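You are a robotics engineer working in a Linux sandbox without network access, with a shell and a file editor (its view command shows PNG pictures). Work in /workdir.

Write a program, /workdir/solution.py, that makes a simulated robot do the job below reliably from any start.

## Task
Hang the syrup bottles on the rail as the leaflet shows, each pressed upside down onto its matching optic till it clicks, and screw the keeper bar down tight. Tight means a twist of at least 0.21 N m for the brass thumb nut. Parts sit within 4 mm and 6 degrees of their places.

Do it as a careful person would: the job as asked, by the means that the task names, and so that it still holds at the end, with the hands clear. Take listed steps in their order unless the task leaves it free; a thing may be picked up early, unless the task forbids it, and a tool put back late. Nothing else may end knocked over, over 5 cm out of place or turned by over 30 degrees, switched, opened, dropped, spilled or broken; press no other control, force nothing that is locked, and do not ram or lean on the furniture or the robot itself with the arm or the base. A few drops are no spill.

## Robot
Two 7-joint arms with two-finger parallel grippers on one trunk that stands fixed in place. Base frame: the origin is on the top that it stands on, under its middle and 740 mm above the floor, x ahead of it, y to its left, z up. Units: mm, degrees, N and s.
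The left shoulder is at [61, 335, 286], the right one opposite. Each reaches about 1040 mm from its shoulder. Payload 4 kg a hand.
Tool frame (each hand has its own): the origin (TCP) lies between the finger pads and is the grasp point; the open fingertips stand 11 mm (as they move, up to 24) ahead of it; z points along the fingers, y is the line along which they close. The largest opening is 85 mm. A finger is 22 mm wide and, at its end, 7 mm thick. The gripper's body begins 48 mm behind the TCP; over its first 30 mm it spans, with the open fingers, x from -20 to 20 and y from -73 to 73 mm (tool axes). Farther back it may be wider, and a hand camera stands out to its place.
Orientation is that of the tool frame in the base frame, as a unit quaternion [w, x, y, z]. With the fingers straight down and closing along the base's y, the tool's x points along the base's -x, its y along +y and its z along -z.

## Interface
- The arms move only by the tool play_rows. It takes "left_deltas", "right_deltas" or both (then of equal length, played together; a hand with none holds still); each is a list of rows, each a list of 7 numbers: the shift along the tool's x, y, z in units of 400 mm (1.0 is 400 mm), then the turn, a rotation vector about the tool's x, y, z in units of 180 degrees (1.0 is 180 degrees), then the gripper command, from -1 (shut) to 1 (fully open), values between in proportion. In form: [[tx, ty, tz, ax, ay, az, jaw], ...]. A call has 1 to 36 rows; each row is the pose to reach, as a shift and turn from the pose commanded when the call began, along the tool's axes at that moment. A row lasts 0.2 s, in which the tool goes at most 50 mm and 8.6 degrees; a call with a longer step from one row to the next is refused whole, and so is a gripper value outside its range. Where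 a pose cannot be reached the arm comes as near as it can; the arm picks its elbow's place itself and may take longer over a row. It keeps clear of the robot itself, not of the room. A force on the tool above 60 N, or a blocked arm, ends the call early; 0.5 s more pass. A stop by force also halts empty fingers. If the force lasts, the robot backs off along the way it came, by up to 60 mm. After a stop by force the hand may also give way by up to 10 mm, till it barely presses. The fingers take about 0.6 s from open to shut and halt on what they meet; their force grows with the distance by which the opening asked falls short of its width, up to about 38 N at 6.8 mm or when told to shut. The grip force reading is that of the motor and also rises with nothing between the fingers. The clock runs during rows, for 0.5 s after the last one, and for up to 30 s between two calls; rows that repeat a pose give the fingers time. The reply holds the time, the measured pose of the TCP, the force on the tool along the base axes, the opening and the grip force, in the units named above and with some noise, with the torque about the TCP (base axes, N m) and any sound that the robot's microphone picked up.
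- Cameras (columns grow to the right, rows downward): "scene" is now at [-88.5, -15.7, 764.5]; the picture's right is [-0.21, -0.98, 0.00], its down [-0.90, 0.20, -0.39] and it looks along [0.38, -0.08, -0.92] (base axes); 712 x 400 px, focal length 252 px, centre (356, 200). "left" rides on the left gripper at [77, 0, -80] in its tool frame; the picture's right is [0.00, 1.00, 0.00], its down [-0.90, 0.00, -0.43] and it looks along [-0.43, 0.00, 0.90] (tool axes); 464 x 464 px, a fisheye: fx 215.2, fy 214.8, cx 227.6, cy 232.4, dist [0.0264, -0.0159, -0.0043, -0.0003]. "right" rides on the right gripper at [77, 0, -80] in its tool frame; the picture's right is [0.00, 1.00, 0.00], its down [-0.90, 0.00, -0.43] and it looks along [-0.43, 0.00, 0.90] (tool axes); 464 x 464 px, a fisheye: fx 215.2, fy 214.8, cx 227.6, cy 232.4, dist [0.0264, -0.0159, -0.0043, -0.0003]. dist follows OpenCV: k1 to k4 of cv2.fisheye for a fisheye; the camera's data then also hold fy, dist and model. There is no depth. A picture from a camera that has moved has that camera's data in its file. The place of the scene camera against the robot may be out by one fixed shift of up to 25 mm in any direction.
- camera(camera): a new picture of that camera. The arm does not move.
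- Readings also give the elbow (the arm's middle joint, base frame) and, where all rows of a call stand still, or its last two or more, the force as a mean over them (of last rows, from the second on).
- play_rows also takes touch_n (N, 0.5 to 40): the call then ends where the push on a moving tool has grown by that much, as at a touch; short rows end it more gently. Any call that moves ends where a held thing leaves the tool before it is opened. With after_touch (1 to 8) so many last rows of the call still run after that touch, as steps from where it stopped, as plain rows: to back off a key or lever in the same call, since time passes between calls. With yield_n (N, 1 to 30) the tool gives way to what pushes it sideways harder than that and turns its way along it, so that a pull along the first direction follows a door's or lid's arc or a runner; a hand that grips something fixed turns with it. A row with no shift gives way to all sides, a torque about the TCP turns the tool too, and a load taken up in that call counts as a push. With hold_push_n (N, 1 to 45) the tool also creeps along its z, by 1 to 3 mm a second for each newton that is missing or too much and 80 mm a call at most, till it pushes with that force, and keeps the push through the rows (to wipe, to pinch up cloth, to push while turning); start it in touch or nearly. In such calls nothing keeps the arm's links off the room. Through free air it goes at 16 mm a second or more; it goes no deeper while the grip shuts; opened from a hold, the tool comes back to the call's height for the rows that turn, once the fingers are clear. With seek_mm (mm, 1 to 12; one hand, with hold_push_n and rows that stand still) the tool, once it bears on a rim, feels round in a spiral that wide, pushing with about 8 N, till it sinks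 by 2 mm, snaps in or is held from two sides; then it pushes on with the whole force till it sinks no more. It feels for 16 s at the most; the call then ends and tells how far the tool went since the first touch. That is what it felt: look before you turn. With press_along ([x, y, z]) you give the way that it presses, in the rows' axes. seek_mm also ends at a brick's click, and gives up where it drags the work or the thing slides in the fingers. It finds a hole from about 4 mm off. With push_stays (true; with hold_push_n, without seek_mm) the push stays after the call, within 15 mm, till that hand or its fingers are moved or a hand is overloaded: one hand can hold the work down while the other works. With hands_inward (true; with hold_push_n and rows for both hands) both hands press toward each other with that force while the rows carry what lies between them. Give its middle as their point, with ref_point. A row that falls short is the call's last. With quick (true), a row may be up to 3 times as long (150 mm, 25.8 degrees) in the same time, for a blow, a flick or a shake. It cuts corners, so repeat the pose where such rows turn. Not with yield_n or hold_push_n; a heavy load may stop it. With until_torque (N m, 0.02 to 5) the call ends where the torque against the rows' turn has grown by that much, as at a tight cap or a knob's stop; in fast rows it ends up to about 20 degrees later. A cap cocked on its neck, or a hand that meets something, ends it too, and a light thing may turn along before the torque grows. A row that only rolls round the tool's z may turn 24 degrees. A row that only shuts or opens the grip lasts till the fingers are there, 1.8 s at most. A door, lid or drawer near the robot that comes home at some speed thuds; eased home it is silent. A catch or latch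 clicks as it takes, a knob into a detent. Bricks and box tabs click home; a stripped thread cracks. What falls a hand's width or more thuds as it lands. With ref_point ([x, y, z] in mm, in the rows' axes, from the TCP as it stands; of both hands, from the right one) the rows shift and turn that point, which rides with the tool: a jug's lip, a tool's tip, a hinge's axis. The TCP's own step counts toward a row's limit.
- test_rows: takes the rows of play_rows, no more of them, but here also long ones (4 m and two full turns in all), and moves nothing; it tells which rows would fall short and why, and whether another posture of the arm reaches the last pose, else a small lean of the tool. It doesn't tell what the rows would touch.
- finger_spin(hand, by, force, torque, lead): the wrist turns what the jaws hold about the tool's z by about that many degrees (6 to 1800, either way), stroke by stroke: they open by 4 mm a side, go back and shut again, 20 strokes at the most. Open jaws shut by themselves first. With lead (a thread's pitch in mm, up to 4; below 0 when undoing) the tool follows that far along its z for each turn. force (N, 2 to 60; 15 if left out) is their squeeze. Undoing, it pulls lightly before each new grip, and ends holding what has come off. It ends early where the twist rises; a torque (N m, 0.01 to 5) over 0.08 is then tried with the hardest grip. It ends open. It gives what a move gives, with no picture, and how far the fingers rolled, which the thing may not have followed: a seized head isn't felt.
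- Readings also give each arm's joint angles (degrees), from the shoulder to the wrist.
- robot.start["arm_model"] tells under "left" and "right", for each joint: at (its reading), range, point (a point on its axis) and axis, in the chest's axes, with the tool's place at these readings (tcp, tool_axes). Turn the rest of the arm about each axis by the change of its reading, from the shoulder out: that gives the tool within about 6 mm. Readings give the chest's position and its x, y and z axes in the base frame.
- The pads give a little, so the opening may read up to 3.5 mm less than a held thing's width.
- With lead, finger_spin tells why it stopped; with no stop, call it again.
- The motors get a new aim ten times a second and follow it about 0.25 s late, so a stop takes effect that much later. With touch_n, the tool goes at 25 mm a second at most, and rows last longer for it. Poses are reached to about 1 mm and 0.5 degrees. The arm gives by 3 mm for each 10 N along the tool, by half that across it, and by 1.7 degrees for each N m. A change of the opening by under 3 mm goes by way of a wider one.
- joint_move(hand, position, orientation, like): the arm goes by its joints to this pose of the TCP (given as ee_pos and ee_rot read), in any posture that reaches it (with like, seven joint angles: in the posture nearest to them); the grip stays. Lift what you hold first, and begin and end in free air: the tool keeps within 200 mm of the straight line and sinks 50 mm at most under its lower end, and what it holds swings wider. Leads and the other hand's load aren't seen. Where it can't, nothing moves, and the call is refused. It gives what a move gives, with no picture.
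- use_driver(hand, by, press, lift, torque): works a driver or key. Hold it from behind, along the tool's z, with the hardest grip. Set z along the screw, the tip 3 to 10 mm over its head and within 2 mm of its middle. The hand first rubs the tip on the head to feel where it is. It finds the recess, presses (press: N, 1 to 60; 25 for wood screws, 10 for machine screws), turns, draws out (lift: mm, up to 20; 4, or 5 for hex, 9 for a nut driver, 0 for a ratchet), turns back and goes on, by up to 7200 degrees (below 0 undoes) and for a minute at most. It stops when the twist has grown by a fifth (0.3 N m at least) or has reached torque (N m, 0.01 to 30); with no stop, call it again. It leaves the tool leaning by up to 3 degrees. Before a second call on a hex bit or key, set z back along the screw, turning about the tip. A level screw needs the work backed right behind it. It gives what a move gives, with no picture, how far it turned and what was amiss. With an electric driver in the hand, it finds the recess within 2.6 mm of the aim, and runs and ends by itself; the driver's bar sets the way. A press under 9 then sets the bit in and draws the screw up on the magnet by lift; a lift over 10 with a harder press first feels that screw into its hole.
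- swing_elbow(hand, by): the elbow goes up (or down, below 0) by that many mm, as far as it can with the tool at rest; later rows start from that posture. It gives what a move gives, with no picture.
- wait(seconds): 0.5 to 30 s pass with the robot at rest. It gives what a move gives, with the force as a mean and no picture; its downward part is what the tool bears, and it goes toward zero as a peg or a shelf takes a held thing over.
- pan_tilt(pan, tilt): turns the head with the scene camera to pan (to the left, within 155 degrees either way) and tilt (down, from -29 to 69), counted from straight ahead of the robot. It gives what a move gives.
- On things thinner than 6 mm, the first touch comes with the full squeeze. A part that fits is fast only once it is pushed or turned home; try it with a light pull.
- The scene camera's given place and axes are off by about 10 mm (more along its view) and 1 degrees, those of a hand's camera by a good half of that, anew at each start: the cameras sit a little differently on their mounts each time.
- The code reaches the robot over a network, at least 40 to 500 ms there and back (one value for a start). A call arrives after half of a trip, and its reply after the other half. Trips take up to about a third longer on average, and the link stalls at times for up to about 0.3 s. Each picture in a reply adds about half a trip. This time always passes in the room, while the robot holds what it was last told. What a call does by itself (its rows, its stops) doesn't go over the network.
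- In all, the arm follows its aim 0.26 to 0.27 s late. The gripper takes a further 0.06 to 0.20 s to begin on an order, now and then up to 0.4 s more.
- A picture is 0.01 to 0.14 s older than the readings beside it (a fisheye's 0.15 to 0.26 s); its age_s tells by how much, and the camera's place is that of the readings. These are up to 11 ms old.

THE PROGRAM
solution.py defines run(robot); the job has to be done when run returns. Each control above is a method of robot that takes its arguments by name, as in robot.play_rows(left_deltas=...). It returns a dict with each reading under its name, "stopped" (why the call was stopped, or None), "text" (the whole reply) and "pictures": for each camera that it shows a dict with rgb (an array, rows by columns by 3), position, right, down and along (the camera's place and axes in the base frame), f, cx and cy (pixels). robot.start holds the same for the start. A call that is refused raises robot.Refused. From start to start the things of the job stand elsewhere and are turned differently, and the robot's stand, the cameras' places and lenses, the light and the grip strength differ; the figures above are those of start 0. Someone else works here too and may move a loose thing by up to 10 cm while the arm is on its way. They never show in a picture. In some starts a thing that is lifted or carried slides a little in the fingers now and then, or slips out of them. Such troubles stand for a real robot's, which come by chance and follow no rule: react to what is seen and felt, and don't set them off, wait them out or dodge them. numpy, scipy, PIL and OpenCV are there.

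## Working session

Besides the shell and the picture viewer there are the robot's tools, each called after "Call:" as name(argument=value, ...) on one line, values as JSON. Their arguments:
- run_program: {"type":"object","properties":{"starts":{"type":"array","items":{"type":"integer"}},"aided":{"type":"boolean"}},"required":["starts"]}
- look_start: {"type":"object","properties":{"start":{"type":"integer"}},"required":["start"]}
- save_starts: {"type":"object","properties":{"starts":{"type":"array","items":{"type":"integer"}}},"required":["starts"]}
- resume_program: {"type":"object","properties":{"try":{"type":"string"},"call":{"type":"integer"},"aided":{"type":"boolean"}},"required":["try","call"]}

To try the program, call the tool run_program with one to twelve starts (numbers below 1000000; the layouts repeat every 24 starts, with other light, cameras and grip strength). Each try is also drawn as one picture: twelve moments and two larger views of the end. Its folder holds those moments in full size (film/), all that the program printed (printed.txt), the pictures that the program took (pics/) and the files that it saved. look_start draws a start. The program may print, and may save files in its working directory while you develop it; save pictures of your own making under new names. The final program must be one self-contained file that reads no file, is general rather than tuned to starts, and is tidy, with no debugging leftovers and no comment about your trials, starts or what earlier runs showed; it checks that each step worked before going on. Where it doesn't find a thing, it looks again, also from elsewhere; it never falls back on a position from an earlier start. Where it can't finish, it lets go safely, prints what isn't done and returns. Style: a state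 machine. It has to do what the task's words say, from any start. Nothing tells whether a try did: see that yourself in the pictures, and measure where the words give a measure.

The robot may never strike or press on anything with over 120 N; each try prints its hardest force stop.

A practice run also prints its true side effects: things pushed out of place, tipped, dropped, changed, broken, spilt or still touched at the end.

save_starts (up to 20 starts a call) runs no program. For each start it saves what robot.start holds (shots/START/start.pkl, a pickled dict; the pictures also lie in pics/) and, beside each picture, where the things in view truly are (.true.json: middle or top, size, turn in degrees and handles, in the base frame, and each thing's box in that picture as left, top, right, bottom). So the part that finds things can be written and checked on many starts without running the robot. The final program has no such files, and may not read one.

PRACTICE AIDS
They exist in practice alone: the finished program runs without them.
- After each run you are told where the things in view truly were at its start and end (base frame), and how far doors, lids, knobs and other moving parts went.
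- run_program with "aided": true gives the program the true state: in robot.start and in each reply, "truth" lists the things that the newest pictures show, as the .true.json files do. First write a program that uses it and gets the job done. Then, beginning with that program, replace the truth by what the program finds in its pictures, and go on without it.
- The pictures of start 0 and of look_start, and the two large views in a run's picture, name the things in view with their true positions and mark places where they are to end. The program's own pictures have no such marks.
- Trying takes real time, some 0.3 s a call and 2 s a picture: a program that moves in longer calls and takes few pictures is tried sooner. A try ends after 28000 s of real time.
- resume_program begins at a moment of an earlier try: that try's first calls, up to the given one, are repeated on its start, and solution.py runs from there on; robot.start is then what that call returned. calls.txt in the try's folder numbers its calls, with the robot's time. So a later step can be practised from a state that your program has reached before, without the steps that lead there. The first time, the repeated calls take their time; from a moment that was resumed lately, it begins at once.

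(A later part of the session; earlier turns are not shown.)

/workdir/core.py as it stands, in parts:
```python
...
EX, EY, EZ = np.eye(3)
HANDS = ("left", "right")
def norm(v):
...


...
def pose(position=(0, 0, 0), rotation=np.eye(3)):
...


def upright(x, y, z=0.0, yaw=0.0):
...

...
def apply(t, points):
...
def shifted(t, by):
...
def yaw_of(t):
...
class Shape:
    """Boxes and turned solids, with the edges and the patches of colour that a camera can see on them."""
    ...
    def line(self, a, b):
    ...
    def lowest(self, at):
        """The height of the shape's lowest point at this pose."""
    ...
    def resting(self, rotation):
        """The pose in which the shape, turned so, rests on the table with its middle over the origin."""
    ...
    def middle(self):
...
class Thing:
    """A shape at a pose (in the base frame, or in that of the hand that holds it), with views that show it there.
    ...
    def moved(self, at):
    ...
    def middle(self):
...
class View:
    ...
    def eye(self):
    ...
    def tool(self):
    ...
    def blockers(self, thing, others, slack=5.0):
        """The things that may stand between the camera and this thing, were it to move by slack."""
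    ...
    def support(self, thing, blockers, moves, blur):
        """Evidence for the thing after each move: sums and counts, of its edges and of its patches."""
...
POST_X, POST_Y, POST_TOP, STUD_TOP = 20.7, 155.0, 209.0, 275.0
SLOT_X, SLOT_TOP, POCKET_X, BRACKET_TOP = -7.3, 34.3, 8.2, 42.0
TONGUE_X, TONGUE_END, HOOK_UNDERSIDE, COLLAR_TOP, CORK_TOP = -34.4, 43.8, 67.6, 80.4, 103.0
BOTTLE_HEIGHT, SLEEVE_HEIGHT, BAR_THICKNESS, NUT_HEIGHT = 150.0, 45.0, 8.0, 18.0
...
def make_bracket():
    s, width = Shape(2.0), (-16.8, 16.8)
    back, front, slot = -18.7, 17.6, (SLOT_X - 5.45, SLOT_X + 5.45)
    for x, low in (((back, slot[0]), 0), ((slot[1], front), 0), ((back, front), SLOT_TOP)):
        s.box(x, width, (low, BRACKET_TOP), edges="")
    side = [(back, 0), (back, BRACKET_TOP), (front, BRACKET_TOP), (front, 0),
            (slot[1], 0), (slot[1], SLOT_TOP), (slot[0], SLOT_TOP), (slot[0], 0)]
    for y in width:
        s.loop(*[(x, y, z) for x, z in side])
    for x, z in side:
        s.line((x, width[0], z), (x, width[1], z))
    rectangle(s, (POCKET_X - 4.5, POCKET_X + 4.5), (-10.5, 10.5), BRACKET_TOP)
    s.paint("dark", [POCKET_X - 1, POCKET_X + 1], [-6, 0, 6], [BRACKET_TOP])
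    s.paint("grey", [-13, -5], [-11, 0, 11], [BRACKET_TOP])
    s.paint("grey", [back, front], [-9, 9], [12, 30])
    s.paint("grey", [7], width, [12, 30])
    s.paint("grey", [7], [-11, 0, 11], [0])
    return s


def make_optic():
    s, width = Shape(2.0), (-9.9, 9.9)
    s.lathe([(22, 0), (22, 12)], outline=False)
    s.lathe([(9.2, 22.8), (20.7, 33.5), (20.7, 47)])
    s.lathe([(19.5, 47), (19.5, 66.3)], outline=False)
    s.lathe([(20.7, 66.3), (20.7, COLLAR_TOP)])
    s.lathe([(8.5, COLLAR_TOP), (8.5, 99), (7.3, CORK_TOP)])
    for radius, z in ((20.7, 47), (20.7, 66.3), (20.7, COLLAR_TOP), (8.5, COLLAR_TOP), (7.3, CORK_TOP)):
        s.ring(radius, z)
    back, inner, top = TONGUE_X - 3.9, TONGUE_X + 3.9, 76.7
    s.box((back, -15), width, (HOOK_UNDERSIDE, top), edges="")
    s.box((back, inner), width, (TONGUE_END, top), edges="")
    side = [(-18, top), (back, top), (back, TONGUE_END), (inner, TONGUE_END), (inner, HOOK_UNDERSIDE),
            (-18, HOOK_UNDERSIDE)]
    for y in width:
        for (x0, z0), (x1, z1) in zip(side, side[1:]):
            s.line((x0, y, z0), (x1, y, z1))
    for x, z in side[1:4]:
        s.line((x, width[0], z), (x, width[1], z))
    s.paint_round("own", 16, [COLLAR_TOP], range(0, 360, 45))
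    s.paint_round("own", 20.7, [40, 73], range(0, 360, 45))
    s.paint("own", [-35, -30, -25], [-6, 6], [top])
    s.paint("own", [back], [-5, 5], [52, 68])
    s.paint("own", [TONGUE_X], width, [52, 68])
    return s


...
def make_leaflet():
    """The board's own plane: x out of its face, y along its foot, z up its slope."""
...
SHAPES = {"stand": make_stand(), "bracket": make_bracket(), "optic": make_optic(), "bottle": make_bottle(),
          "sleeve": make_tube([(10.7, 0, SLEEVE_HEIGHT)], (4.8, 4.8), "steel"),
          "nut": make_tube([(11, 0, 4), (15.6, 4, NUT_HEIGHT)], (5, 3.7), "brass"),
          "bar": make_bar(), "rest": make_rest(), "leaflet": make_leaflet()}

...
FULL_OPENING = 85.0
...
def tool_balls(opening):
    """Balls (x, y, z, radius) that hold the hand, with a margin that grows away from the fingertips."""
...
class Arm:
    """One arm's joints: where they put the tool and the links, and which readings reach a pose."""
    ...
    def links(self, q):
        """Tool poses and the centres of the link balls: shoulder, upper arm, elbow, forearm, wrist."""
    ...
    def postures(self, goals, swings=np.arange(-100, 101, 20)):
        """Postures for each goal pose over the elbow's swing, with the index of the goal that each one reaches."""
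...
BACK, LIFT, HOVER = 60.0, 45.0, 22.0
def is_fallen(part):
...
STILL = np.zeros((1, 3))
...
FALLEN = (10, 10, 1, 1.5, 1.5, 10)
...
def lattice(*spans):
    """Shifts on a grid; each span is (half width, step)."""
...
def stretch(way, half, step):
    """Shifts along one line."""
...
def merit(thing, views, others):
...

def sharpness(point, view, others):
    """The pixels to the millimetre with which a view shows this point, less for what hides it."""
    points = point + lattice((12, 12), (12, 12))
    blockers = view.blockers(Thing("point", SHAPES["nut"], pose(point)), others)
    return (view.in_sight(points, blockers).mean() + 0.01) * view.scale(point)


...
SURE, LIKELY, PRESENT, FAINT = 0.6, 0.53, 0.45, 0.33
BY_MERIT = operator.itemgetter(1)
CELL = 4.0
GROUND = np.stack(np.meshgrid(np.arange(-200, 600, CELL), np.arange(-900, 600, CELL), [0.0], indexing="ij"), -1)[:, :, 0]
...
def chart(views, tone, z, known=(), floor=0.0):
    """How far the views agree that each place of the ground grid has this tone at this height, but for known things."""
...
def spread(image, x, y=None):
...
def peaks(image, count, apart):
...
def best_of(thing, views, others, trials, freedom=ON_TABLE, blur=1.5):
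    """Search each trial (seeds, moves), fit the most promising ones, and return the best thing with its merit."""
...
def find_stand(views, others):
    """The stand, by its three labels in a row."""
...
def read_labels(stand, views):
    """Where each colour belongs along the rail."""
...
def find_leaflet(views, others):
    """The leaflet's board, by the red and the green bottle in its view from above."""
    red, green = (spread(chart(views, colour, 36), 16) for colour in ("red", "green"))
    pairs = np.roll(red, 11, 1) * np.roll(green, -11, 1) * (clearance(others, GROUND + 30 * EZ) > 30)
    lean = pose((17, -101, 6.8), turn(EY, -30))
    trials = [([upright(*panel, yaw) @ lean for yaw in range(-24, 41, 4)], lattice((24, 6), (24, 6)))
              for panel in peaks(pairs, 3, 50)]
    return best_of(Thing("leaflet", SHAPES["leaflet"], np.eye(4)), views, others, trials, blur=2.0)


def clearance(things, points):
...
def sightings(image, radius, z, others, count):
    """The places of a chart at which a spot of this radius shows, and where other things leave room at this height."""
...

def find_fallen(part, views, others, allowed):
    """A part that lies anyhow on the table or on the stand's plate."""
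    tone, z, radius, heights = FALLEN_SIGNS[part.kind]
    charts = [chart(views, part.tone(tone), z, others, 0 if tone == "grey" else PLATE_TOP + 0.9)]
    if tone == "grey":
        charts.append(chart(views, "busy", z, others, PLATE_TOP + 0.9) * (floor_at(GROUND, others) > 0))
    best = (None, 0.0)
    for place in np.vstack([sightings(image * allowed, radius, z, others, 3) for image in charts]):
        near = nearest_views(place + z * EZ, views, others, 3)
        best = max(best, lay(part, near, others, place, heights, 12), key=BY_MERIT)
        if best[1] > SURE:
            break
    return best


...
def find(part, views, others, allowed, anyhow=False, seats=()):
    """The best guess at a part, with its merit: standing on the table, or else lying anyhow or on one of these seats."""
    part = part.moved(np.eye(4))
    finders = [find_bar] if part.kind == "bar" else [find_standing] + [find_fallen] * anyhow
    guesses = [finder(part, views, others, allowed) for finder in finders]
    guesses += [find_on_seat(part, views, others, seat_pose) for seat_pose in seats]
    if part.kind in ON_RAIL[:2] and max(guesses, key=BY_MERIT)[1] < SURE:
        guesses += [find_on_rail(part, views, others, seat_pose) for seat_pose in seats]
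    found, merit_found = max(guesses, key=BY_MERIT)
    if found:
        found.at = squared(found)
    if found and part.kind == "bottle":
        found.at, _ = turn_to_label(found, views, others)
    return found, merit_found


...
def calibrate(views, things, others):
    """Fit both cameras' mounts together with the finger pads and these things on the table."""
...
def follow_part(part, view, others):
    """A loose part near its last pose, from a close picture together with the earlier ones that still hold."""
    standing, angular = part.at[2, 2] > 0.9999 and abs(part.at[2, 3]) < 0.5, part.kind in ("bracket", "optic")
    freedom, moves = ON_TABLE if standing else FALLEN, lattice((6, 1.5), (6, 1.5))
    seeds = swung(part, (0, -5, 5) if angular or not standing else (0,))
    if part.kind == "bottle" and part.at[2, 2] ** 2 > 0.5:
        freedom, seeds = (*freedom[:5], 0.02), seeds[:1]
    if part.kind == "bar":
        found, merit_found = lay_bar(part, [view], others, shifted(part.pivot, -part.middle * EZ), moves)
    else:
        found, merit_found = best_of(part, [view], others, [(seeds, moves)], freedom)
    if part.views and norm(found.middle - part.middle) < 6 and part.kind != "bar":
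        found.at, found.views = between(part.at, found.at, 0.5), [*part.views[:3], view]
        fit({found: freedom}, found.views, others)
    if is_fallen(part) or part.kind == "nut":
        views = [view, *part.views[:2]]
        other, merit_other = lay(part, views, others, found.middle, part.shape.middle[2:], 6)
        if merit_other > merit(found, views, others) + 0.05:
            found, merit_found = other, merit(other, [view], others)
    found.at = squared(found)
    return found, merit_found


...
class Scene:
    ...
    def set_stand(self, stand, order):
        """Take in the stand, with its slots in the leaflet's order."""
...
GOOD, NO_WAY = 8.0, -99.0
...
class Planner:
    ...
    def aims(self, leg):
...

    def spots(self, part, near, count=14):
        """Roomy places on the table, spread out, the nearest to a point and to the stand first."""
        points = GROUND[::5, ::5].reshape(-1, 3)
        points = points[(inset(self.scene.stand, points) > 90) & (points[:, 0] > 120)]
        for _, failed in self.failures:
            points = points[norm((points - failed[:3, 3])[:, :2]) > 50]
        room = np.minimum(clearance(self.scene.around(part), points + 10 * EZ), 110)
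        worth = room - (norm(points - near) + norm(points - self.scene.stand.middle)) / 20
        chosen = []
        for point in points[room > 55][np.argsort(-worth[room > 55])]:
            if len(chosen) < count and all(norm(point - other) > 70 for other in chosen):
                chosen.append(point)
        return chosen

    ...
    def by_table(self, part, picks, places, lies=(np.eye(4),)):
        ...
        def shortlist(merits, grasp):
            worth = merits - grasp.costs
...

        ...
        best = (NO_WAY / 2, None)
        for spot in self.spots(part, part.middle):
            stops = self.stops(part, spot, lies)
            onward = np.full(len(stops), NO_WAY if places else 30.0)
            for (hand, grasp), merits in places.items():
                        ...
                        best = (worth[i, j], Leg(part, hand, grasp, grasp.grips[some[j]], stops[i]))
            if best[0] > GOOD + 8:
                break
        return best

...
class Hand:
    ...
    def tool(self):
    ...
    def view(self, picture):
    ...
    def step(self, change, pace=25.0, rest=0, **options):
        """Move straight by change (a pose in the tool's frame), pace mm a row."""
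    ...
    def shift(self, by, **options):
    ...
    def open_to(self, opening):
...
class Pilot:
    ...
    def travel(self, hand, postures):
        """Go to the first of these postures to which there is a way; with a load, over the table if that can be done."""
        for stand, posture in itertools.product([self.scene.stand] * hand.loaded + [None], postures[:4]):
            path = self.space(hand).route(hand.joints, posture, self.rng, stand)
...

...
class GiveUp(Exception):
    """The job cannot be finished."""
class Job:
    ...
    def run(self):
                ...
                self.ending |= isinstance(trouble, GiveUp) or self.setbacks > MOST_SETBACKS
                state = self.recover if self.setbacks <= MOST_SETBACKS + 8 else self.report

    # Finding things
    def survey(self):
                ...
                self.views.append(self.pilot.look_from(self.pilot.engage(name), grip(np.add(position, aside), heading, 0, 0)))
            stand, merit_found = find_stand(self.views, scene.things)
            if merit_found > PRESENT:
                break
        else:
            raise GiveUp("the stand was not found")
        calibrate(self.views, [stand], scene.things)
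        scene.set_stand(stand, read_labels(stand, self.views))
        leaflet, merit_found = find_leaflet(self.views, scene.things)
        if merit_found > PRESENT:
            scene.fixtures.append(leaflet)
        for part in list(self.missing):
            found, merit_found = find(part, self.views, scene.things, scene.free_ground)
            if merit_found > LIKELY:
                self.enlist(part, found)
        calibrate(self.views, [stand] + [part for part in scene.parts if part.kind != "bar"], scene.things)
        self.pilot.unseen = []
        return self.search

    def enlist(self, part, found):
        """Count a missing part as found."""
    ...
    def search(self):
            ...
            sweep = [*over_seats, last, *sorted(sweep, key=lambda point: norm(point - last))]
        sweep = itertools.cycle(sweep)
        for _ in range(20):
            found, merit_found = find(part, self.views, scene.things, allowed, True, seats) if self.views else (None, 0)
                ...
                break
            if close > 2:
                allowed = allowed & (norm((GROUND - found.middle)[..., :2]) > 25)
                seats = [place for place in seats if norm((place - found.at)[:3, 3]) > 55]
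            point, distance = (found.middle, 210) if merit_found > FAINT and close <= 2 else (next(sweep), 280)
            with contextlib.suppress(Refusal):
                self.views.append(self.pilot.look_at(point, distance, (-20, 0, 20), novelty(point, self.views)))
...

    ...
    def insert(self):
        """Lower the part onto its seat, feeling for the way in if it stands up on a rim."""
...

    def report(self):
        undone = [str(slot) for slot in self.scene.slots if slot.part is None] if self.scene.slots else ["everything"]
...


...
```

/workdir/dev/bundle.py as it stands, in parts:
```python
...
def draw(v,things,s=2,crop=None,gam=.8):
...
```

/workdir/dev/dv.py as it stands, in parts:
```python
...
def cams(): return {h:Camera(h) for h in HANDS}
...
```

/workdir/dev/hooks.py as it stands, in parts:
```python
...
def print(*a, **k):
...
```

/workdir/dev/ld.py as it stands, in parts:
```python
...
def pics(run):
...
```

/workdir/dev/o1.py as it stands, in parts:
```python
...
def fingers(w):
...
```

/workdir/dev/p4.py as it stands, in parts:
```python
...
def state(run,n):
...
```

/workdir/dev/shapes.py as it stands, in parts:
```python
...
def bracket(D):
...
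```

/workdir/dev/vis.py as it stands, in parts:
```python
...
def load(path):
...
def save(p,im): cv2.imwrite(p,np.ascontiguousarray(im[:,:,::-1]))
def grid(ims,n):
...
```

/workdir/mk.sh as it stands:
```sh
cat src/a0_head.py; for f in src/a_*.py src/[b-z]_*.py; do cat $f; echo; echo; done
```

```bash
cd /workdir && export OMP_NUM_THREADS=1 OPENBLAS_NUM_THREADS=1; cat > dev/mv.py <<'E'
# moves of things that are not the part in work, from the truth in aided runs
import pickle,glob,re,sys,numpy as np
for run in sys.argv[1:]:
    last={}
    for n in sorted(int(re.findall(r'pic_(\d+)',f)[0]) for f in glob.glob(f'runs/{run}/pic_*.pkl')):
        d=pickle.load(open(f'runs/{run}/pic_{n}.pkl','rb')); p=d['things'][d['part']] if d['part'] is not None else None
        for t in d['truth'] or []:
            c=np.array(t['centre']); k=t['name']
            if sum(u['name']==k for u in d['truth'])>1 or not any(w in k for w in ('optic','bottle','bar','stand','leaf','rest')): continue
            if k in last and 2.5<np.linalg.norm(c-last[k][1]) and not (p and p[0] in k and (p[2] or '') in k): print(run,k,last[k][0],'->',n,last[k][1],c,t.get('tilt',0))
            last[k]=(n,c)
E
python -m dev.mv 028_start75 028_start84 028_start6 028_start7 028_start76 028_start80 | head -40
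```

```text
028_start75 green optic 362 -> 373 [ 264. -307.   52.] [ 272. -307.   52.] 0
028_start84 red optic 410 -> 419 [ 212. -331.   77.] [ 322. -621.   22.] 91
028_start84 green optic 410 -> 419 [ 376. -536.   52.] [ 382. -538.   52.] 0
028_start84 leaflet 442 -> 448 [ -76. -628.  133.] [ -74. -636.  135.] 2
028_start84 leaflet 448 -> 453 [ -74. -636.  135.] [ -68. -639.  133.] 0
028_start84 red optic 542 -> 554 [ 312. -278.   52.] [ 258. -318.   57.] 12
028_start84 red optic 880 -> 894 [ 193. -329.  119.] [ 374. -228.   30.] 91
028_start84 red optic 1077 -> 1086 [ 193. -327.  117.] [ 290. -295.   52.] 0
028_start6 red optic 782 -> 794 [ 311. -280.   52.] [ 244. -301.   58.] 17
028_start7 green optic 320 -> 334 [ 297. -526.   52.] [ 241. -510.   22.] 91
028_start7 green optic 341 -> 350 [ 241. -510.   22.] [ 237. -509.   22.] 91
028_start76 red optic 505 -> 517 [ 252. -221.   52.] [ 264. -241.   52.] 0
028_start76 red optic 1253 -> 1258 [ 254. -225.   52.] [ 242. -226.   52.] 0
028_start80 red optic 807 -> 818 [ 312. -280.   52.] [ 226. -309.   40.] 63
028_start80 red optic 927 -> 936 [ 226. -309.   40.] [ 283. -280.   22.] 91
```

```bash
cd /workdir && ./lg 028_start75 357 375 170; echo; ./lg 028_start84 405 420 170; echo;  ./lg 028_start84 440 455 170; echo; ./lg 028_start7 318 336 170
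```

```text
 #357 pic right ([134.0, -541.0, 52.0], 95.0, 0, [0.0, 103.0])
 find red optic 0.81 [133.6 -541.6 51.5] z [0. 0. 10.]
approach #357 t=687 red optic right red optic z [-7.1 -0. -7.1]
 #362 pic right ([134.0, -541.0, 52.0], 95.0, 0, [0.0, 103.0])
 follow_part red optic 0.73 change [0.5 0.8 0. 0. 0. 0.2]
 #364 {touch_n: 5} pos [146. -539.5 60.4] F [-0.9 0.1 -0.3] w 59.1 
carry #366 t=708
 #373 pic right ([192.0, -328.0, 118.0], 90.0, 0, [67.0, 170.0])
 sight: move [-0.2 -0.3 -44.8] seat off [-0.3 -0.1 0.] in hand [0.5 0. 0.9 0. 0.1 -0.] home [204.4 -327.9 82.7]

carry #405 t=821
 #408 pic right ([212.0, -331.0, 77.0], 94.0, 62, [22.0, 132.0])
 find_held red optic 0.46 [39.1 0. 30.8] z [-9.7 -0. -2.5]
PRINT Trouble: the red optic has slid in the fingers.
retry #408 t=825
 #410 pic right ([212.0, -331.0, 77.0], 94.0, 62, [22.0, 132.0])
carry #410 t=827
 #411 {touch_n: 8} pos [202.2 -329.3 186.8] F [0.2 -0.7 -0.8] w 35.4 
 #413 joint_move {} pos [310. -399.3 195.6] F [-0.7 -0.8 -0.1] w 0.0 | stopped : the held thing left the tool | heard: thud, thud
PRINT Trouble: the right arm was stopped: stopped : the held thing left the tool.
PRINT The red optic has left the fingers.
 #415 {touch_n: 8} pos [313.5 -341.4 214.5] F [-0.2 0.8 0.] w 56.9 
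 #419 pic right ([161.0, -559.0, 52.0], 167.0, 0, [0.0, 103.0])
 seated 0.80
 seated 0.81
 find_on_rail red optic 0.14 [192. -357.9 83.5] z [0.4 0.6 10.]
 find red optic 0.58 [326.3 -622. 19.6] z [-9.9 1. -0.3]

 #442 pic right ([277.0, -633.0, 98.0], 30.0, 2, [46.0, 150.0])
 #444 {touch_n: 3} pos [266.5 -646.9 95.1] F [0.5 -0.3 0.1] w 17.1 | 11 : TOUCH |
 #448 pic right ([276.0, -631.0, 52.0], 29.0, 0, [0.0, 103.0])
 find red optic 0.80 [275.5 -631.6 51.5] z [0. 0. 10.]
 #453 pic right ([276.0, -631.0, 52.0], 29.0, 0, [0.0, 103.0])
 find red optic 0.81 [276.2 -630.7 51.5] z [0. 0. 10.]
approach #453 t=924 red optic right red optic z [-7.1 -0. -7.1]

 #320 pic right ([297.0, -526.0, 52.0], 150.0, 0, [0.0, 103.0])
 follow_part green optic 0.77 change [0.9 -0.1 0. 0. 0. 0.1]
 #322 {touch_n: 5} pos [301.7 -518.6 62.7] F [-0.1 -0.7 0.2] w 59.9 
carry #324 t=611
 TEST DROP at [307.2 -525.4 100.4]
PRINT Trouble: test drop.
PRINT The green optic has left the fingers.
 #329 {touch_n: 8} pos [328.2 -494.8 165.8] F [0. -0.2 -0.3] w 59.4 
 #334 pic right ([241.0, -510.0, 22.0], -65.0, 91, [-2.0, 46.0])
 seated 0.74
 seated 0.80
 seated 0.81
 find_on_rail green optic 0.19 [192.6 -130.4 77.5] z [0.5 -3.2 9.5]
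 find green optic 0.57 [236.8 -502.2 19.6] z [4.2 -9.1 -0.]
```

```bash
cd /workdir; cat src/e_arm.py; sed -n '438,454p' runs/028_start84/calls.txt | cut -c1-260; sed -n '364,374p' runs/028_start75/calls.txt | cut -c1-260; ls runs/028_start84/film
```

```text
FULL_OPENING = 85.0


def fingertip(opening):
    """How far the fingertips stand ahead of the TCP at this opening."""
    return float(np.sqrt(57.15 ** 2 - (opening / 2 - 5.5) ** 2) - 33.0)


def gripper(hand, opening):
    """The gripper, as far as it stands in its camera's way."""
    h, t, s = opening / 2, fingertip(opening), Shape()
    for side in (1, -1):
        s.box((-11, 11), (side * h, side * (h + 6.9)), (t - 38, t - 2.5), edges="")
        s.box((-10, 10), (side * (h + 6.9), side * (h + 16)), (t - 50, t - 9), edges="")
        s.box((-19, 19), (side * (h - 6), side * (h + 30)), (t - 80, t - 39), edges="")
        s.box((-20, 20), (side * 8, side * (h + 30)), (-90, t - 59), edges="")
    s.box((-38, 38), (-45, 45), (-160, -68), edges="")
    return Thing("gripper", s, np.eye(4), hand=hand)


def pads(hand):
    """The edges of the open finger pads that the hand's camera sees."""
    s, tip, root = Shape(1.5), 7.5, -26.9
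    for inner, rubber, outer in np.outer((1, -1), (42.9, 44.4, 49.5)):
        for x, y in ((-11, inner), (11, rubber), (11, outer)):
            s.line((x, y, tip - 4), (x, y, root + 4))
        for z in (tip, root):
            s.line((11, rubber, z), (11, outer, z))
        s.line((-8, inner, root + 0.2), (8, inner, root))
    s.corners = s.points
    return Thing("pads", s, np.eye(4), hand=hand)


def tool_balls(opening):
    """Balls (x, y, z, radius) that hold the hand, with a margin that grows away from the fingertips."""
    h, t = opening / 2, fingertip(opening)
    finger = [(x, h + 3.5, t - 4.5, 5) for x in (-7, 0, 7)]
    finger += [(x, h + 7.5, t - z, 9.5) for x in (-3.5, 3.5) for z in (16, 31)]
    finger += [(x, h + 15, t - 53, 16) for x in (-4, 4)]
    finger += [(0, h / 2 + 41, -60, 19), (0, 60, -82, 18), (0, 46, -102, 20), (0, h / 2 + 9, -62, 20)]
    body = [(0, 0, -98, 42), (0, 0, -130, 45), (0, 0, -165, 50), (0, 0, -205, 50), (0, 0, -250, 50),
            (78, 0, -90, 21), (87, 0, -112, 22), (52, 0, -112, 17), (-40, 0, -92, 27), (-40, 0, -122, 27),
            (52, 22, -180, 34), (52, -22, -180, 34)]
    return np.array(finger + [(x, -y, z, r) for x, y, z, r in finger] + body, float)


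class Arm:
    """One arm's joints: where they put the tool and the links, and which readings reach a pose."""

    UPPER, FORE, HAND = 420.8, 314.4, 309.5
    LINK_RADII = np.array([58] * 2 + [56] * 5 + [58] * 2 + [54] * 3 + [50] * 3, float)

    def __init__(self, hand, start):
        model, chest = start["arm_model"][hand], np.array(start["chest position"])
        self.at, self.limits = np.array(model["at"]), np.array(model["range"], float)
        self.points, self.axes = np.array(model["point"]) + chest, unit(model["axis"])
        self.tcp = np.array(model["tcp"]) + chest
        self.tool_axes = Rotation.from_matrix(np.array(model["tool_axes"]).T).as_matrix()
        self.side = 1 if hand == "left" else -1
        self.signs = np.array([-self.side, 1, self.side, 1, self.side, 1, self.side])
        self.shoulder = np.array([*self.points[0, :2], self.points[1, 2]])

    def forward(self, q):
        """Tool poses, and each joint's point and axis, for rows of joint angles."""
        q = np.atleast_2d(q)
        r, t = np.broadcast_to(np.eye(3), (len(q), 3, 3)), np.zeros((len(q), 3))
        points, axes = np.empty((2, len(q), 7, 3))
        for i in range(7):
            points[:, i], axes[:, i] = r @ self.points[i] + t, r @ self.axes[i]
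            r = r @ turn(self.axes[i], q[:, i] - self.at[i])
            t = points[:, i] - r @ self.points[i]
        return pose(r @ self.tcp + t, r @ self.tool_axes), points, axes

    def links(self, q):
        """Tool poses and the centres of the link balls: shoulder, upper arm, elbow, forearm, wrist."""
        tool, p, a = self.forward(q)
        shoulder, elbow, wrist = p[:, 1], p[:, 3], p[:, 5]
        centres = [shoulder + 14 * a[:, 1], shoulder - 14 * a[:, 1]]
        centres += [shoulder + (elbow - shoulder) * s / 6 for s in range(1, 6)]
        centres += [elbow + 14 * a[:, 3], elbow - 14 * a[:, 3]]
        centres += [elbow + (wrist - elbow) * s / 5 for s in range(1, 5)]
        centres += [wrist + 14 * a[:, 5], wrist - 14 * a[:, 5]]
        return tool, np.stack(centres, 1)

    def balls(self, q, opening):
        """Balls (x, y, z, radius) that hold the whole arm in one posture."""
        (tool,), (links,) = self.links(q)
        own = tool_balls(opening)
        return np.vstack([np.column_stack([links, self.LINK_RADII]), np.column_stack([apply(tool, own[:, :3]), own[:, 3]])])

    def follow(self, goal, q, rounds=8):
        """The postures nearest to q that reach the goal poses, and which of them did."""
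        q = np.array(np.atleast_2d(q), float)
        for left in range(rounds, -1, -1):
            tool, points, axes = self.forward(q)
            spin = Rotation.from_matrix(goal[..., :3, :3] @ tool[:, :3, :3].transpose(0, 2, 1)).as_rotvec()
            miss = np.hstack([(goal[..., :3, 3] - tool[:, :3, 3]) / 300, spin])
            worst = np.abs(miss).max(1)
            if not left or worst.max() < 3e-4:
                return q, worst < 2e-3
            j = np.concatenate([np.cross(axes, tool[:, None, :3, 3] - points) / 300, axes], 2)
            step = (j @ np.linalg.solve(j.transpose(0, 2, 1) @ j + 3e-4 * np.eye(6), miss[..., None]))[..., 0]
            q += np.degrees(step * np.minimum(1, 0.4 / (np.abs(step).max(1, keepdims=True) + 1e-9)))

    def room(self, q):
        """Degrees to the nearest joint limit."""
        return np.minimum(q - self.limits[:, 0], self.limits[:, 1] - q).min(-1)

    def postures(self, goals, swings=np.arange(-100, 101, 20)):
        """Postures for each goal pose over the elbow's swing, with the index of the goal that each one reaches."""
        index = np.repeat(np.arange(len(goals)), len(swings))
        swing = np.radians(np.tile(swings, len(goals)))[:, None]
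        wrist = (goals[:, :3, 3] - self.HAND * goals[:, :3, 2] - self.shoulder)[index]
        span, along = norm(wrist)[:, None], unit(wrist)
        cosine = np.clip((self.UPPER ** 2 + span ** 2 - self.FORE ** 2) / (2 * self.UPPER * span), -1, 0.999)
        up = unit(EZ - along * along[:, 2:])
        upper = cosine * along + np.sqrt(1 - cosine ** 2) * (np.cos(swing) * up + np.sin(swing) * np.cross(along, up))

        def aim(v):
            return np.degrees([np.arctan2(v[:, 1], v[:, 0]), np.arccos(np.clip(v[:, 2], -1, 1))])

        a1, a2 = aim(upper)
        frame = turn(EZ, a1) @ turn(EY, a2)
        a3, a4 = aim(np.einsum("nji,nj->ni", frame, unit(wrist - self.UPPER * upper)))
        rest = (frame @ turn(EZ, a3) @ turn(EY, a4)).transpose(0, 2, 1) @ goals[index, :3, :3]
        a = np.column_stack([a1, a2, a3, a4, *aim(rest[:, :, 2]), np.degrees(np.arctan2(-rest[:, 2, 1], rest[:, 2, 0]))])
        a = np.vstack([a, a * [1, -1, 1, 1, 1, 1, 1] + [180, 0, 180, 0, 0, 0, 0]])
        a = np.vstack([a, a * [1, 1, 1, 1, 1, -1, 1] + [0, 0, 0, 0, 180, 0, 180]])
        q, index = wrap(a * self.signs), np.tile(index, 4)
        keep = (self.room(q) > 0) & (np.tile(span[:, 0], 4) < self.UPPER + self.FORE)
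        q, index = q[keep], index[keep]
        if not len(q):
            return q, index
        q, reached = self.follow(goals[index], q, rounds=5)
        return q[reached], index[reached]
438 899.0 s joint_move
439 901.4 s joint_move
440 904.1 s joint_move
441 905.3 s wait
442 905.8 s camera
443 907.2 s play_rows
444 910.2 s play_rows
445 911.9 s play_rows
446 913.5 s play_rows
447 914.7 s wait
448 915.0 s camera
449 918.0 s play_rows
450 920.2 s joint_move
451 922.2 s joint_move
452 923.5 s wait
453 923.7 s camera
454 929.8 s play_rows
364 704.2 s play_rows
365 706.3 s play_rows
366 707.5 s play_rows
367 711.1 s joint_move
368 712.9 s joint_move
369 714.3 s joint_move
370 715.9 s joint_move
371 717.5 s joint_move
372 718.8 s wait
373 719.0 s camera
374 720.6 s play_rows
00_0s.png
01_46s.png
02_134s.png
03_216s.png
04_347s.png
05_670s.png
06_841s.png
07_1151s.png
08_1423s.png
09_1754s.png
10_2395s.png
11_2549s.png
```

```bash
cd /workdir && export OMP_NUM_THREADS=1 OPENBLAS_NUM_THREADS=1; cat > dev/b9.py <<'E'
from dev.p4 import *
st=pickle.load(open('shots/12/start.pkl','rb')); A=Arm('right',st)
for n in (419,442,448,453):
    v,T,p,d=load('028_start84',n); L=[t for t in T if t.kind=='leaflet'][0]
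    tr=[t for t in d['truth'] if 'leaf' in t['name']]
    b=tool_balls(40); g=clearance([L],apply(v.tool,b[:,:3]))-b[:,3]
    q,_=A.postures(v.tool[None]); _,lk=A.links(q); g2=(clearance([L],lk)-A.LINK_RADII)
    print(n,v.tool[:3,3],v.tool[:3,2],'hand',g.min().round(),'links',np.sort(g2.min(1)).round(),'wrist',lk[0,-1])
print(L.at, apply(L.at,L.shape.corners), tr)
v,T,p,d=load('028_start75',373); G=[t for t in T if str(t)=='green optic'][0]; b=tool_balls(43)
for dz in (0,-20,-45):
    g=clearance([G],apply(shifted(v.tool,dz*EZ),b[:,:3]))-b[:,3]; print(G.middle,dz,g.min(),b[g.argmin()],v.tool[:3,0])
E
python -m dev.b9
```

```text
Traceback (most recent call last):
  File "/workdir/dev/b9.py", line 4, in <module>
    v,T,p,d=load('028_start84',n); L=[t for t in T if t.kind=='leaflet'][0]
                                     ~~~~~~~~~~~~~~~~~~~~~~~~~~~~~~~~~~~^^^
IndexError: list index out of range
```

View /workdir/runs/028_start84/film/06_841s.png

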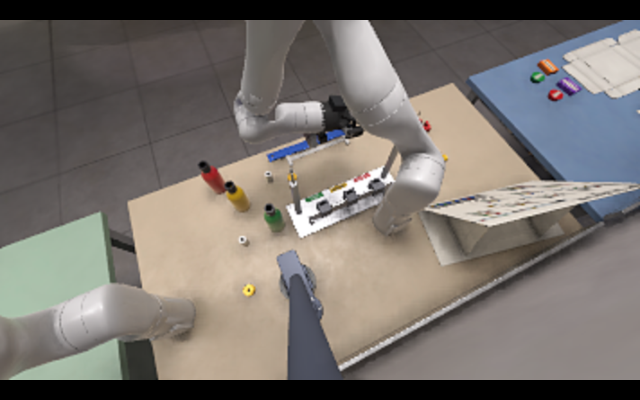

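```bash
cd /workdir && export OMP_NUM_THREADS=1 OPENBLAS_NUM_THREADS=1; cat > dev/l1.py <<'E'
from dev.ld import *
for r in sorted(glob.glob('runs/02[1-8]_*')):
    F=sorted(glob.glob(r+'/state_*.pkl'))
    if not F: continue
    d=pickle.load(open(F[0],'rb')); L=[at for k,at,c in d['things'] if k=='leaflet']; R=[at for k,at,c in d['things'] if k=='rest']; s=d['things'][0][1]
    print(r[5:],'stand',s[:2,3].round(),'leaflet',(apply(L[0],SHAPES['leaflet'].middle).round(),round(yaw_of(L[0]))) if L else None,'rest',bool(R))
import json
for s in range(24):
    T=[t for f in glob.glob(f'shots/{s}/**/*.true.json',recursive=True) for t in (lambda j:j if isinstance(j,list) else j.get('things',[]))(json.load(open(f)))]
    a=[t for t in T if 'leaf' in t['name']][:1]; b=[t for t in T if 'stand' in t['name'] or 'rail' in t['name']][:1]
    print(s,[(t['centre'],t.get('yaw')) for t in a+b])
E
python -m dev.l1
```

```text
021_start62 stand [ 180. -240.] leaflet (array([ -26., -624.,  129.]), -12) rest True
021_start66 stand [ 180. -240.] leaflet (array([ -37., -621.,  129.]), -15) rest True
021_start70 stand [179. -40.] leaflet (array([-105., -398.,  129.]), -1) rest True
021_start71 stand [ 180. -240.] leaflet (array([  42., -620.,  129.]), 10) rest True
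022_start0 stand [130. -90.] leaflet (array([-122., -461.,  129.]), 1) rest True
022_start12 stand [ 179. -240.] leaflet None rest True
022_start13 stand [ 180. -240.] leaflet (array([ -35., -625.,  129.]), -5) rest True
022_start15 stand [ 180. -240.] leaflet (array([ -93., -628.,  129.]), 3) rest True
022_start16 stand [ 180. -240.] leaflet (array([ -29., -622.,  129.]), -2) rest True
022_start22 stand [180. -41.] leaflet (array([-106., -396.,  129.]), -1) rest True
022_start4 stand [130. -90.] leaflet (array([ -90., -405.,  129.]), -1) rest True
022_start9 stand [ 180. -241.] leaflet (array([  26., -637.,  129.]), 19) rest True
023_start72 stand [129. -90.] leaflet (array([-121., -462.,  129.]), 1) rest True
023_start73 stand [ 180. -240.] leaflet (array([ -74., -605.,  129.]), 7) rest True
023_start74 stand [ 179. -240.] leaflet (array([ -21., -630.,  129.]), -6) rest True
023_start75 stand [ 179. -240.] leaflet (array([ -63., -634.,  129.]), 7) rest True
023_start76 stand [129. -90.] leaflet (array([ -90., -405.,  129.]), 0) rest True
023_start77 stand [ 180. -240.] leaflet (array([ -36., -607.,  129.]), 5) rest True
023_start81 stand [ 179. -239.] leaflet (array([  27., -635.,  129.]), 19) rest True
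023_start94 stand [179. -41.] leaflet (array([-106., -397.,  129.]), -1) rest True
024_start78 stand [ 179. -240.] leaflet (array([  54., -638.,  129.]), -12) rest True
024_start79 stand [ 179. -240.] leaflet (array([ -58., -645.,  129.]), 4) rest True
024_start80 stand [ 180. -240.] leaflet (array([   2., -631.,  129.]), 18) rest True
024_start82 stand [ 179. -240.] leaflet (array([-104., -619.,  129.]), 1) rest True
024_start83 stand [ 180. -240.] leaflet (array([ -75., -616.,  129.]), 4) rest True
024_start84 stand [ 180. -240.] leaflet None rest True
024_start85 stand [ 180. -240.] leaflet (array([ -35., -624.,  129.]), -5) rest True
024_start86 stand [ 180. -241.] leaflet (array([ -26., -625.,  129.]), -12) rest True
028_start5 stand [ 180. -241.] leaflet (array([ -36., -607.,  129.]), 5) rest True
028_start6 stand [ 180. -241.] leaflet (array([  55., -639.,  129.]), -12) rest True
028_start7 stand [ 180. -240.] leaflet (array([ -58., -646.,  129.]), 4) rest True
028_start75 stand [ 179. -240.] leaflet (array([ -64., -634.,  129.]), 7) rest True
028_start76 stand [129. -90.] leaflet (array([ -90., -405.,  129.]), 0) rest True
028_start80 stand [ 180. -240.] leaflet (array([   2., -630.,  129.]), 18) rest True
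028_start84 stand [ 180. -240.] leaflet None rest True
0 [([246.0, -11.0, 21.0], 49.0)]
1 [([168.0, -548.0, 21.0], -133.0)]
2 [([254.0, -657.0, 21.0], 61.0)]
3 [([306.0, -395.0, 21.0], 75.0)]
4 [([348.0, -428.0, 21.0], -131.0)]
5 [([275.0, -408.0, 21.0], -102.0)]
6 [([292.0, -302.0, 21.0], 173.0)]
7 [([414.0, -603.0, 21.0], 176.0)]
8 [([348.0, -641.0, 21.0], 30.0)]
9 [([19.0, -638.0, 133.0], 109.0), ([220.0, -499.0, 21.0], 19.0)]
10 [([303.0, -581.0, 21.0], -47.0)]
11 [([414.0, -573.0, 21.0], -145.0)]
12 [([363.0, -426.0, 21.0], -90.0)]
13 [([210.0, -506.0, 21.0], 75.0)]
14 [([222.0, -664.0, 21.0], -103.0)]
15 [([238.0, -604.0, 21.0], -165.0)]
16 [([245.0, -696.0, 21.0], 99.0)]
17 [([271.0, -464.0, 21.0], -146.0)]
18 [([196.0, -620.0, 21.0], -133.0)]
19 [([292.0, -384.0, 21.0], -142.0)]
20 [([369.0, -475.0, 21.0], 20.0)]
21 [([312.0, -209.0, 21.0], -8.0)]
22 [([376.0, -438.0, 21.0], -56.0)]
23 [([359.0, -525.0, 21.0], -92.0)]
```

```bash
cd /workdir && export OMP_NUM_THREADS=1 OPENBLAS_NUM_THREADS=1; cat > dev/l2.py <<'E'
from dev.p4 import *
def survey(run):
    n0=min(int(re.findall(r'state_(\d+)',f)[0]) for f in glob.glob(f'runs/{run}/state_*')); S,P=state(run,n0)
    d=pickle.load(open(f'runs/{run}/state_{n0}.pkl','rb')); C=cams()
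    for h,(m,hue,off) in d['cams'].items(): C[h].mount,C[h].table_hue,C[h].offset=m,hue,off
    return S,[lv(f'runs/{run}/pics/000_{h}.png',C) for h in HANDS]+[lv(p,C) for n,p in sorted(pics(run).items())[:6]]
if __name__=='__main__':
  for run in sys.argv[1:]:
    S,views=survey(run); O=[t for t in S.fixtures if t.kind in('robot','stand')]
    red, green = (spread(chart(views, colour, 36), 16) for colour in ("red", "green"))
    pairs = np.roll(red, 11, 1) * np.roll(green, -11, 1) * (clearance(O, GROUND + 30 * EZ) > 30)
    f,m=find_leaflet(views,O); print(run,peaks(pairs,8,50)[:,:2].tolist(),f.middle,round(m,2))
  V.save('v/a.png',V.grid([draw(v,[f],1) for v in views[2:5]],3))
E
python -m dev.l2 028_start5 028_start6 028_start7 028_start75 028_start76 028_start80 028_start84
```

```text
028_start5 [[328.0, -624.0], [28.0, -500.0]] [ -35.94 -607.04  129.19] 0.76
028_start6 [[144.0, -556.0], [-152.0, -544.0], [-68.0, -480.0]] [  55.47 -638.73  129.18] 0.81
028_start7 [[8.0, -540.0]] [ -57.38 -645.27  129.19] 0.79
028_start75 [[-4.0, -524.0], [260.0, -316.0]] [ -63.29 -633.51  129.2 ] 0.79
028_start76 [[-16.0, -304.0]] [ -90.41 -404.75  129.2 ] 0.68
028_start80 [[40.0, -512.0]] [   1.51 -630.07  129.19] 0.79
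028_start84 [[372.0, -604.0]] [ 381.35 -703.07  129.21] 0.21
```

View /workdir/v/a.png

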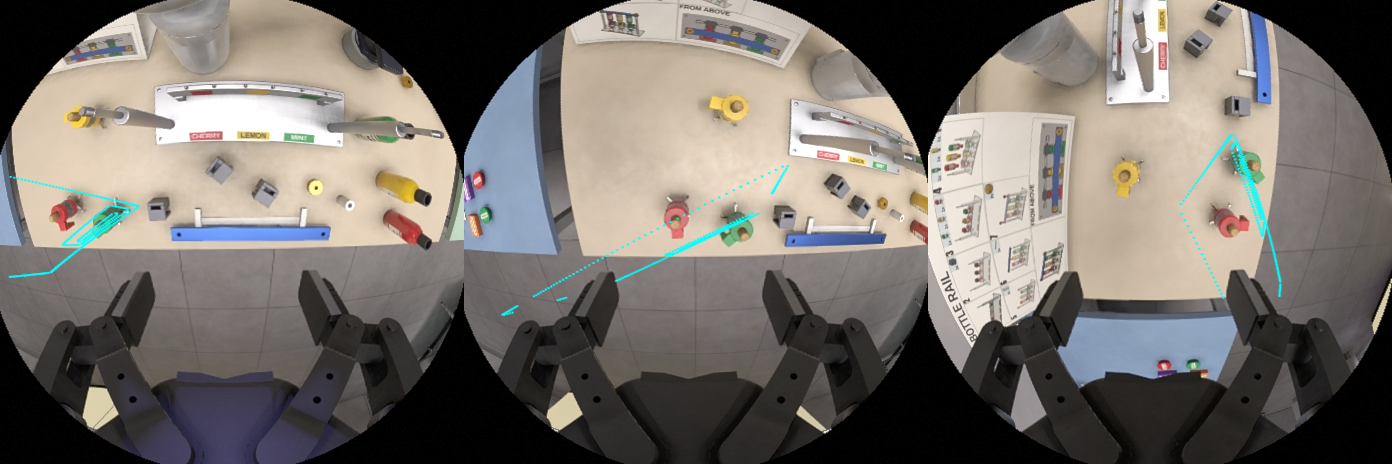

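```bash
cd /workdir && export OMP_NUM_THREADS=1 OPENBLAS_NUM_THREADS=1; cp -r src src_028; cat > dev/e1.py <<'E'
from dev.ed import *
# leaflet
sub('i_find',"for panel in peaks(pairs, 3, 50)]","for panel in peaks(pairs ** 0.25, 5, 50)]")
sub('p_job','''            stand, merit_found = find_stand(self.views, scene.things)
            if merit_found > PRESENT:
                break
        else:
            raise GiveUp("the stand was not found")
        calibrate(self.views, [stand], scene.things)
        scene.set_stand(stand, read_labels(stand, self.views))
        leaflet, merit_found = find_leaflet(self.views, scene.things)
        if merit_found > PRESENT:
            scene.fixtures.append(leaflet)
        for part in list(self.missing):
            found, merit_found = find(part, self.views, scene.things, scene.free_ground)
            if merit_found > LIKELY:
                self.enlist(part, found)
        calibrate(self.views, [stand] + [part for part in scene.parts if part.kind != "bar"], scene.things)
        self.pilot.unseen = []
        return self.search
''','''            if self.find_fixtures():
                break
        if not scene.stand:
            raise GiveUp("the stand was not found")
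        for part in list(self.missing):
            found, merit_found = find(part, self.views, scene.things, scene.free_ground)
            if merit_found > LIKELY:
                self.enlist(part, found)
        calibrate(self.views, [scene.stand] + [part for part in scene.parts if part.kind != "bar"], scene.things)
        self.pilot.unseen = []
        return self.search

    def find_fixtures(self):
        """Take the stand and the leaflet into the scene. Returns whether both were found."""
        scene = self.scene
        if not scene.stand:
            stand, merit_found = find_stand(self.views, scene.things)
            if merit_found < PRESENT:
                return False
            calibrate(self.views, [stand], scene.things)
            scene.set_stand(stand, read_labels(stand, self.views))
        leaflet, merit_found = find_leaflet(self.views, scene.things)
        scene.fixtures += [leaflet] * (merit_found > PRESENT)
        return merit_found > PRESENT
''')
# bracket's way up
sub('d_parts','''    s, width = Shape(2.0), (-16.8, 16.8)
    back, front, slot = -18.7, 17.6, (SLOT_X - 5.45, SLOT_X + 5.45)
''','''    s, width = Shape(2.0), (-16.8, 16.8)
    back, front, slot = BRACKET_BACK, BRACKET_FRONT, (SLOT_X - 5.45, SLOT_X + 5.45)
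''')
sub('d_parts','''SLOT_X, SLOT_TOP, POCKET_X, BRACKET_TOP = -7.3, 34.3, 8.2, 42.0
''','''BRACKET_BACK, BRACKET_FRONT, BRACKET_TOP, SLOT_X, SLOT_TOP, POCKET_X = -18.7, 17.6, 42.0, -7.3, 34.3, 8.2
''')
sub('d_parts','''def make_optic():''','''def make_seams():
    """The fine seams across a bracket's front and back."""
    s = Shape(2.0)
    s.boxes = make_bracket().boxes
    for x, z in ((BRACKET_FRONT, 14.8), (BRACKET_BACK, 34.6)):
        s.line((x, -14, z), (x, 14, z))
    return s


def make_optic():''')
sub('d_parts','''"leaflet": make_leaflet()}''','''"leaflet": make_leaflet(), "seams": make_seams()}''')
sub('h_fit','''def sharpness(''','''def explained(thing, views, others, moves=STILL):
    """How much of the pictures' edges a thing accounts for, less the edges that it claims in vain."""
    supports = [view.support(thing, view.blockers(thing, others), moves, 0.7) for view in views]
    return sum((sums[0] - 0.35 * counts[0]).max() for sums, counts in supports)


def sharpness(''')
sub('i_find','''def find_fallen(part, views, others, allowed):
    """A part that lies anyhow on the table or on the stand's plate."""''','''def which_way_up(bracket, views, others):
    """A bracket is nearly a cube: of its poses with the same outline, the one that best accounts for slot and seams."""
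    def evidence(guess):
        seams = Thing("seams", SHAPES["seams"], guess.at)
        return explained(guess, views, others) + 1.5 * explained(seams, views, others, stretch(guess.at[:3, 2], 2, 0.4))

    floor = upright(*bracket.middle[:2], bracket.shape.lowest(bracket.at))
    seeds = [floor @ bracket.shape.resting(r) for r in bracket.at[:3, :3] @ Rotation.create_group("O").as_matrix()]
    return max((best_of(bracket, views, others, [([seed], lattice((2, 1), (2, 1)))], FALLEN)[0] for seed in seeds),
               key=evidence)


def find_fallen(part, views, others, allowed):
    """A part that lies anyhow on the table or on the stand's plate: where it was last, or where its tone shows."""''')
sub('i_find','''    best = (None, 0.0)
    for place in np.vstack([sightings(image * allowed, radius, z, others, 3) for image in charts]):''','''    if part.at is not None and part.shape.lowest(part.at) < 30:
        charts.insert(0, np.float32(norm((GROUND - part.middle)[..., :2]) < CELL))
    best = (None, 0.0)
    for place in np.vstack([sightings(image * allowed, radius, z, others, 3) for image in charts]):''')
sub('i_find','''    part = part.moved(np.eye(4))
    finders = [find_bar] if part.kind == "bar" else [find_standing] + [find_fallen] * anyhow
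    guesses = [finder(part, views, others, allowed) for finder in finders]
    guesses += [find_on_seat''','''    finders = [find_bar] if part.kind == "bar" else [find_standing] + [find_fallen] * anyhow
    found, merit_found = max((finder(part, views, others, allowed) for finder in finders), key=BY_MERIT)
    if anyhow and part.kind == "bracket" and merit_found > PRESENT:
        found = which_way_up(found, found.views, others)
    guesses = [(found, merit_found)] + [find_on_seat''')
sub('i_find','''    if is_fallen(part) or part.kind == "nut":
        views = [view, *part.views[:2]]''','''    if is_fallen(part) and part.kind == "bracket":
        found = which_way_up(found, found.views, others)
        merit_found = max(merit_found, merit(found, [view], others))
    elif is_fallen(part) or part.kind == "nut":
        views = [view, *part.views[:2]]''')
# search
sub('p_job','''        sweep = itertools.cycle(sweep)
''','''        sweep, aims = itertools.cycle(sweep), []
''')
sub('p_job','''            if close > 2:
                allowed''','''            spent = merit_found > FAINT and (close > 2 or sum(norm(aim - found.middle) < 25 for aim in aims) > 2)
            if spent:
                allowed''')
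sub('p_job','''            point, distance = (found.middle, 210) if merit_found > FAINT and close <= 2 else (next(sweep), 280)
''','''            point, distance = (found.middle, 210) if merit_found > FAINT and not spent else (next(sweep), 280)
            aims.append(point)
''')
# routes, spots
sub('n_pilot','''        for stand, posture in itertools.product([self.scene.stand] * hand.loaded + [None], postures[:4]):''',
'''        for stand, posture in itertools.product([self.scene.stand] * hand.loaded + [None], (4 * list(postures))[:4]):''')
sub('l_planner','''    def spots(self, part, near, count=14):''','''    def spots(self, part, near):''')
sub('l_planner','''            if len(chosen) < count and all(''','''            if all(''')
sub('l_planner','''        for spot in self.spots(part, part.middle):
            stops = self.stops(part, spot, lies)
            onward''','''        for tried, spot in enumerate(self.spots(part, part.middle), 1):
            stops = self.stops(part, spot, lies)
            onward''')
sub('l_planner','''            if best[0] > GOOD + 8:
                break''','''            if best[0] > GOOD + 8 or best[1] and tried >= 14:
                break''')
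# let go
sub('p_job','''else self.report
''','''else self.let_go
''')
sub('p_job','''    def report(self):''','''    def let_go(self):
        """The last resort: lower any load until something bears it, and open the fingers."""
        for hand in self.rig.hands.values():
            if hand.loaded:
                with contextlib.suppress(Setback):
                    hand.shift(-hand.tool[2, 3] * EZ, pace=10, touch_n=3)
                    hand.open_to(min(hand.width + 20, FULL_OPENING))
                    hand.step(pose(-BACK * EZ), pace=10, touch_n=8)
        return self.report

    def report(self):''')
E
python -m dev.e1; sh mk.sh > core.py; grep -n "part.at\|bar.at" src/i_find.py | head -40; python -m dev.l2 028_start5 028_start6 028_start7 028_start75 028_start76 028_start80 028_start84 | cut -c1-20,60-
```

```text
89:    """How far each of the balls that hold a part keeps from these things, with the part at these poses."""
109:    return guess if (load_gaps(part, part.at, others) > -0.7 * LOAD_BALLS[part.kind][:, 3]).all() else (None, 0.0)
175:    if part.at is not None and part.shape.lowest(part.at) < 30:
188:    return [part.pivot @ upright(0, 0, 0, yaw) @ inverse(part.pivot) @ part.at for yaw in yaws]
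256:        return part.at if is_tipped(part) else levelled(part)
257:    return upright(*part.at[:2, 3], 0, yaw_of(part.at)) if part.at[2, 2] > 0.997 and abs(part.at[2, 3]) < 3 else part.at
294:    standing, angular = part.at[2, 2] > 0.9999 and abs(part.at[2, 3]) < 0.5, part.kind in ("bracket", "optic")
297:    if part.kind == "bottle" and part.at[2, 2] ** 2 > 0.5:
304:        found.at, found.views = between(part.at, found.at, 0.5), [*part.views[:3], view]
321:    swings = [pose(rotation=turn(EY, angle)) @ part.at for angle in steps(12, 4)]
323:    for seeds, moves, freedom, doubt in (([part.at], STILL, IN_FINGERS, 0),
324:                                         ([part.at], stretch(across, 3, 0.75), IN_FINGERS, 0.04),
325:                                         ([part.at], stretch(upward, 18, 0.75), IN_FINGERS, 0.06),
335:    along = part.at[:3, 1 if part.kind == "bar" else 2]
336:    seeds = [pose(rotation=turn(EY, angle)) @ shifted(part.at, slide * [1, 0, 1])
345:    return best_of(part, [view], others, [([part.at], lattice((3, 1.5), (3, 1.5)))], IN_PLACE)[1]
028_start5 [[328.0, 04  129.19] 0.76
028_start6 [[144.0, .0]] [  55.47 -638.73  129.18] 0.81
028_start7 [[8.0, -5
028_start75 [[-4.0, .51  129.2 ] 0.79
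028_start76 [[-16.0,8
028_start80 [[40.0, 
028_start84 [[372.0,9
```

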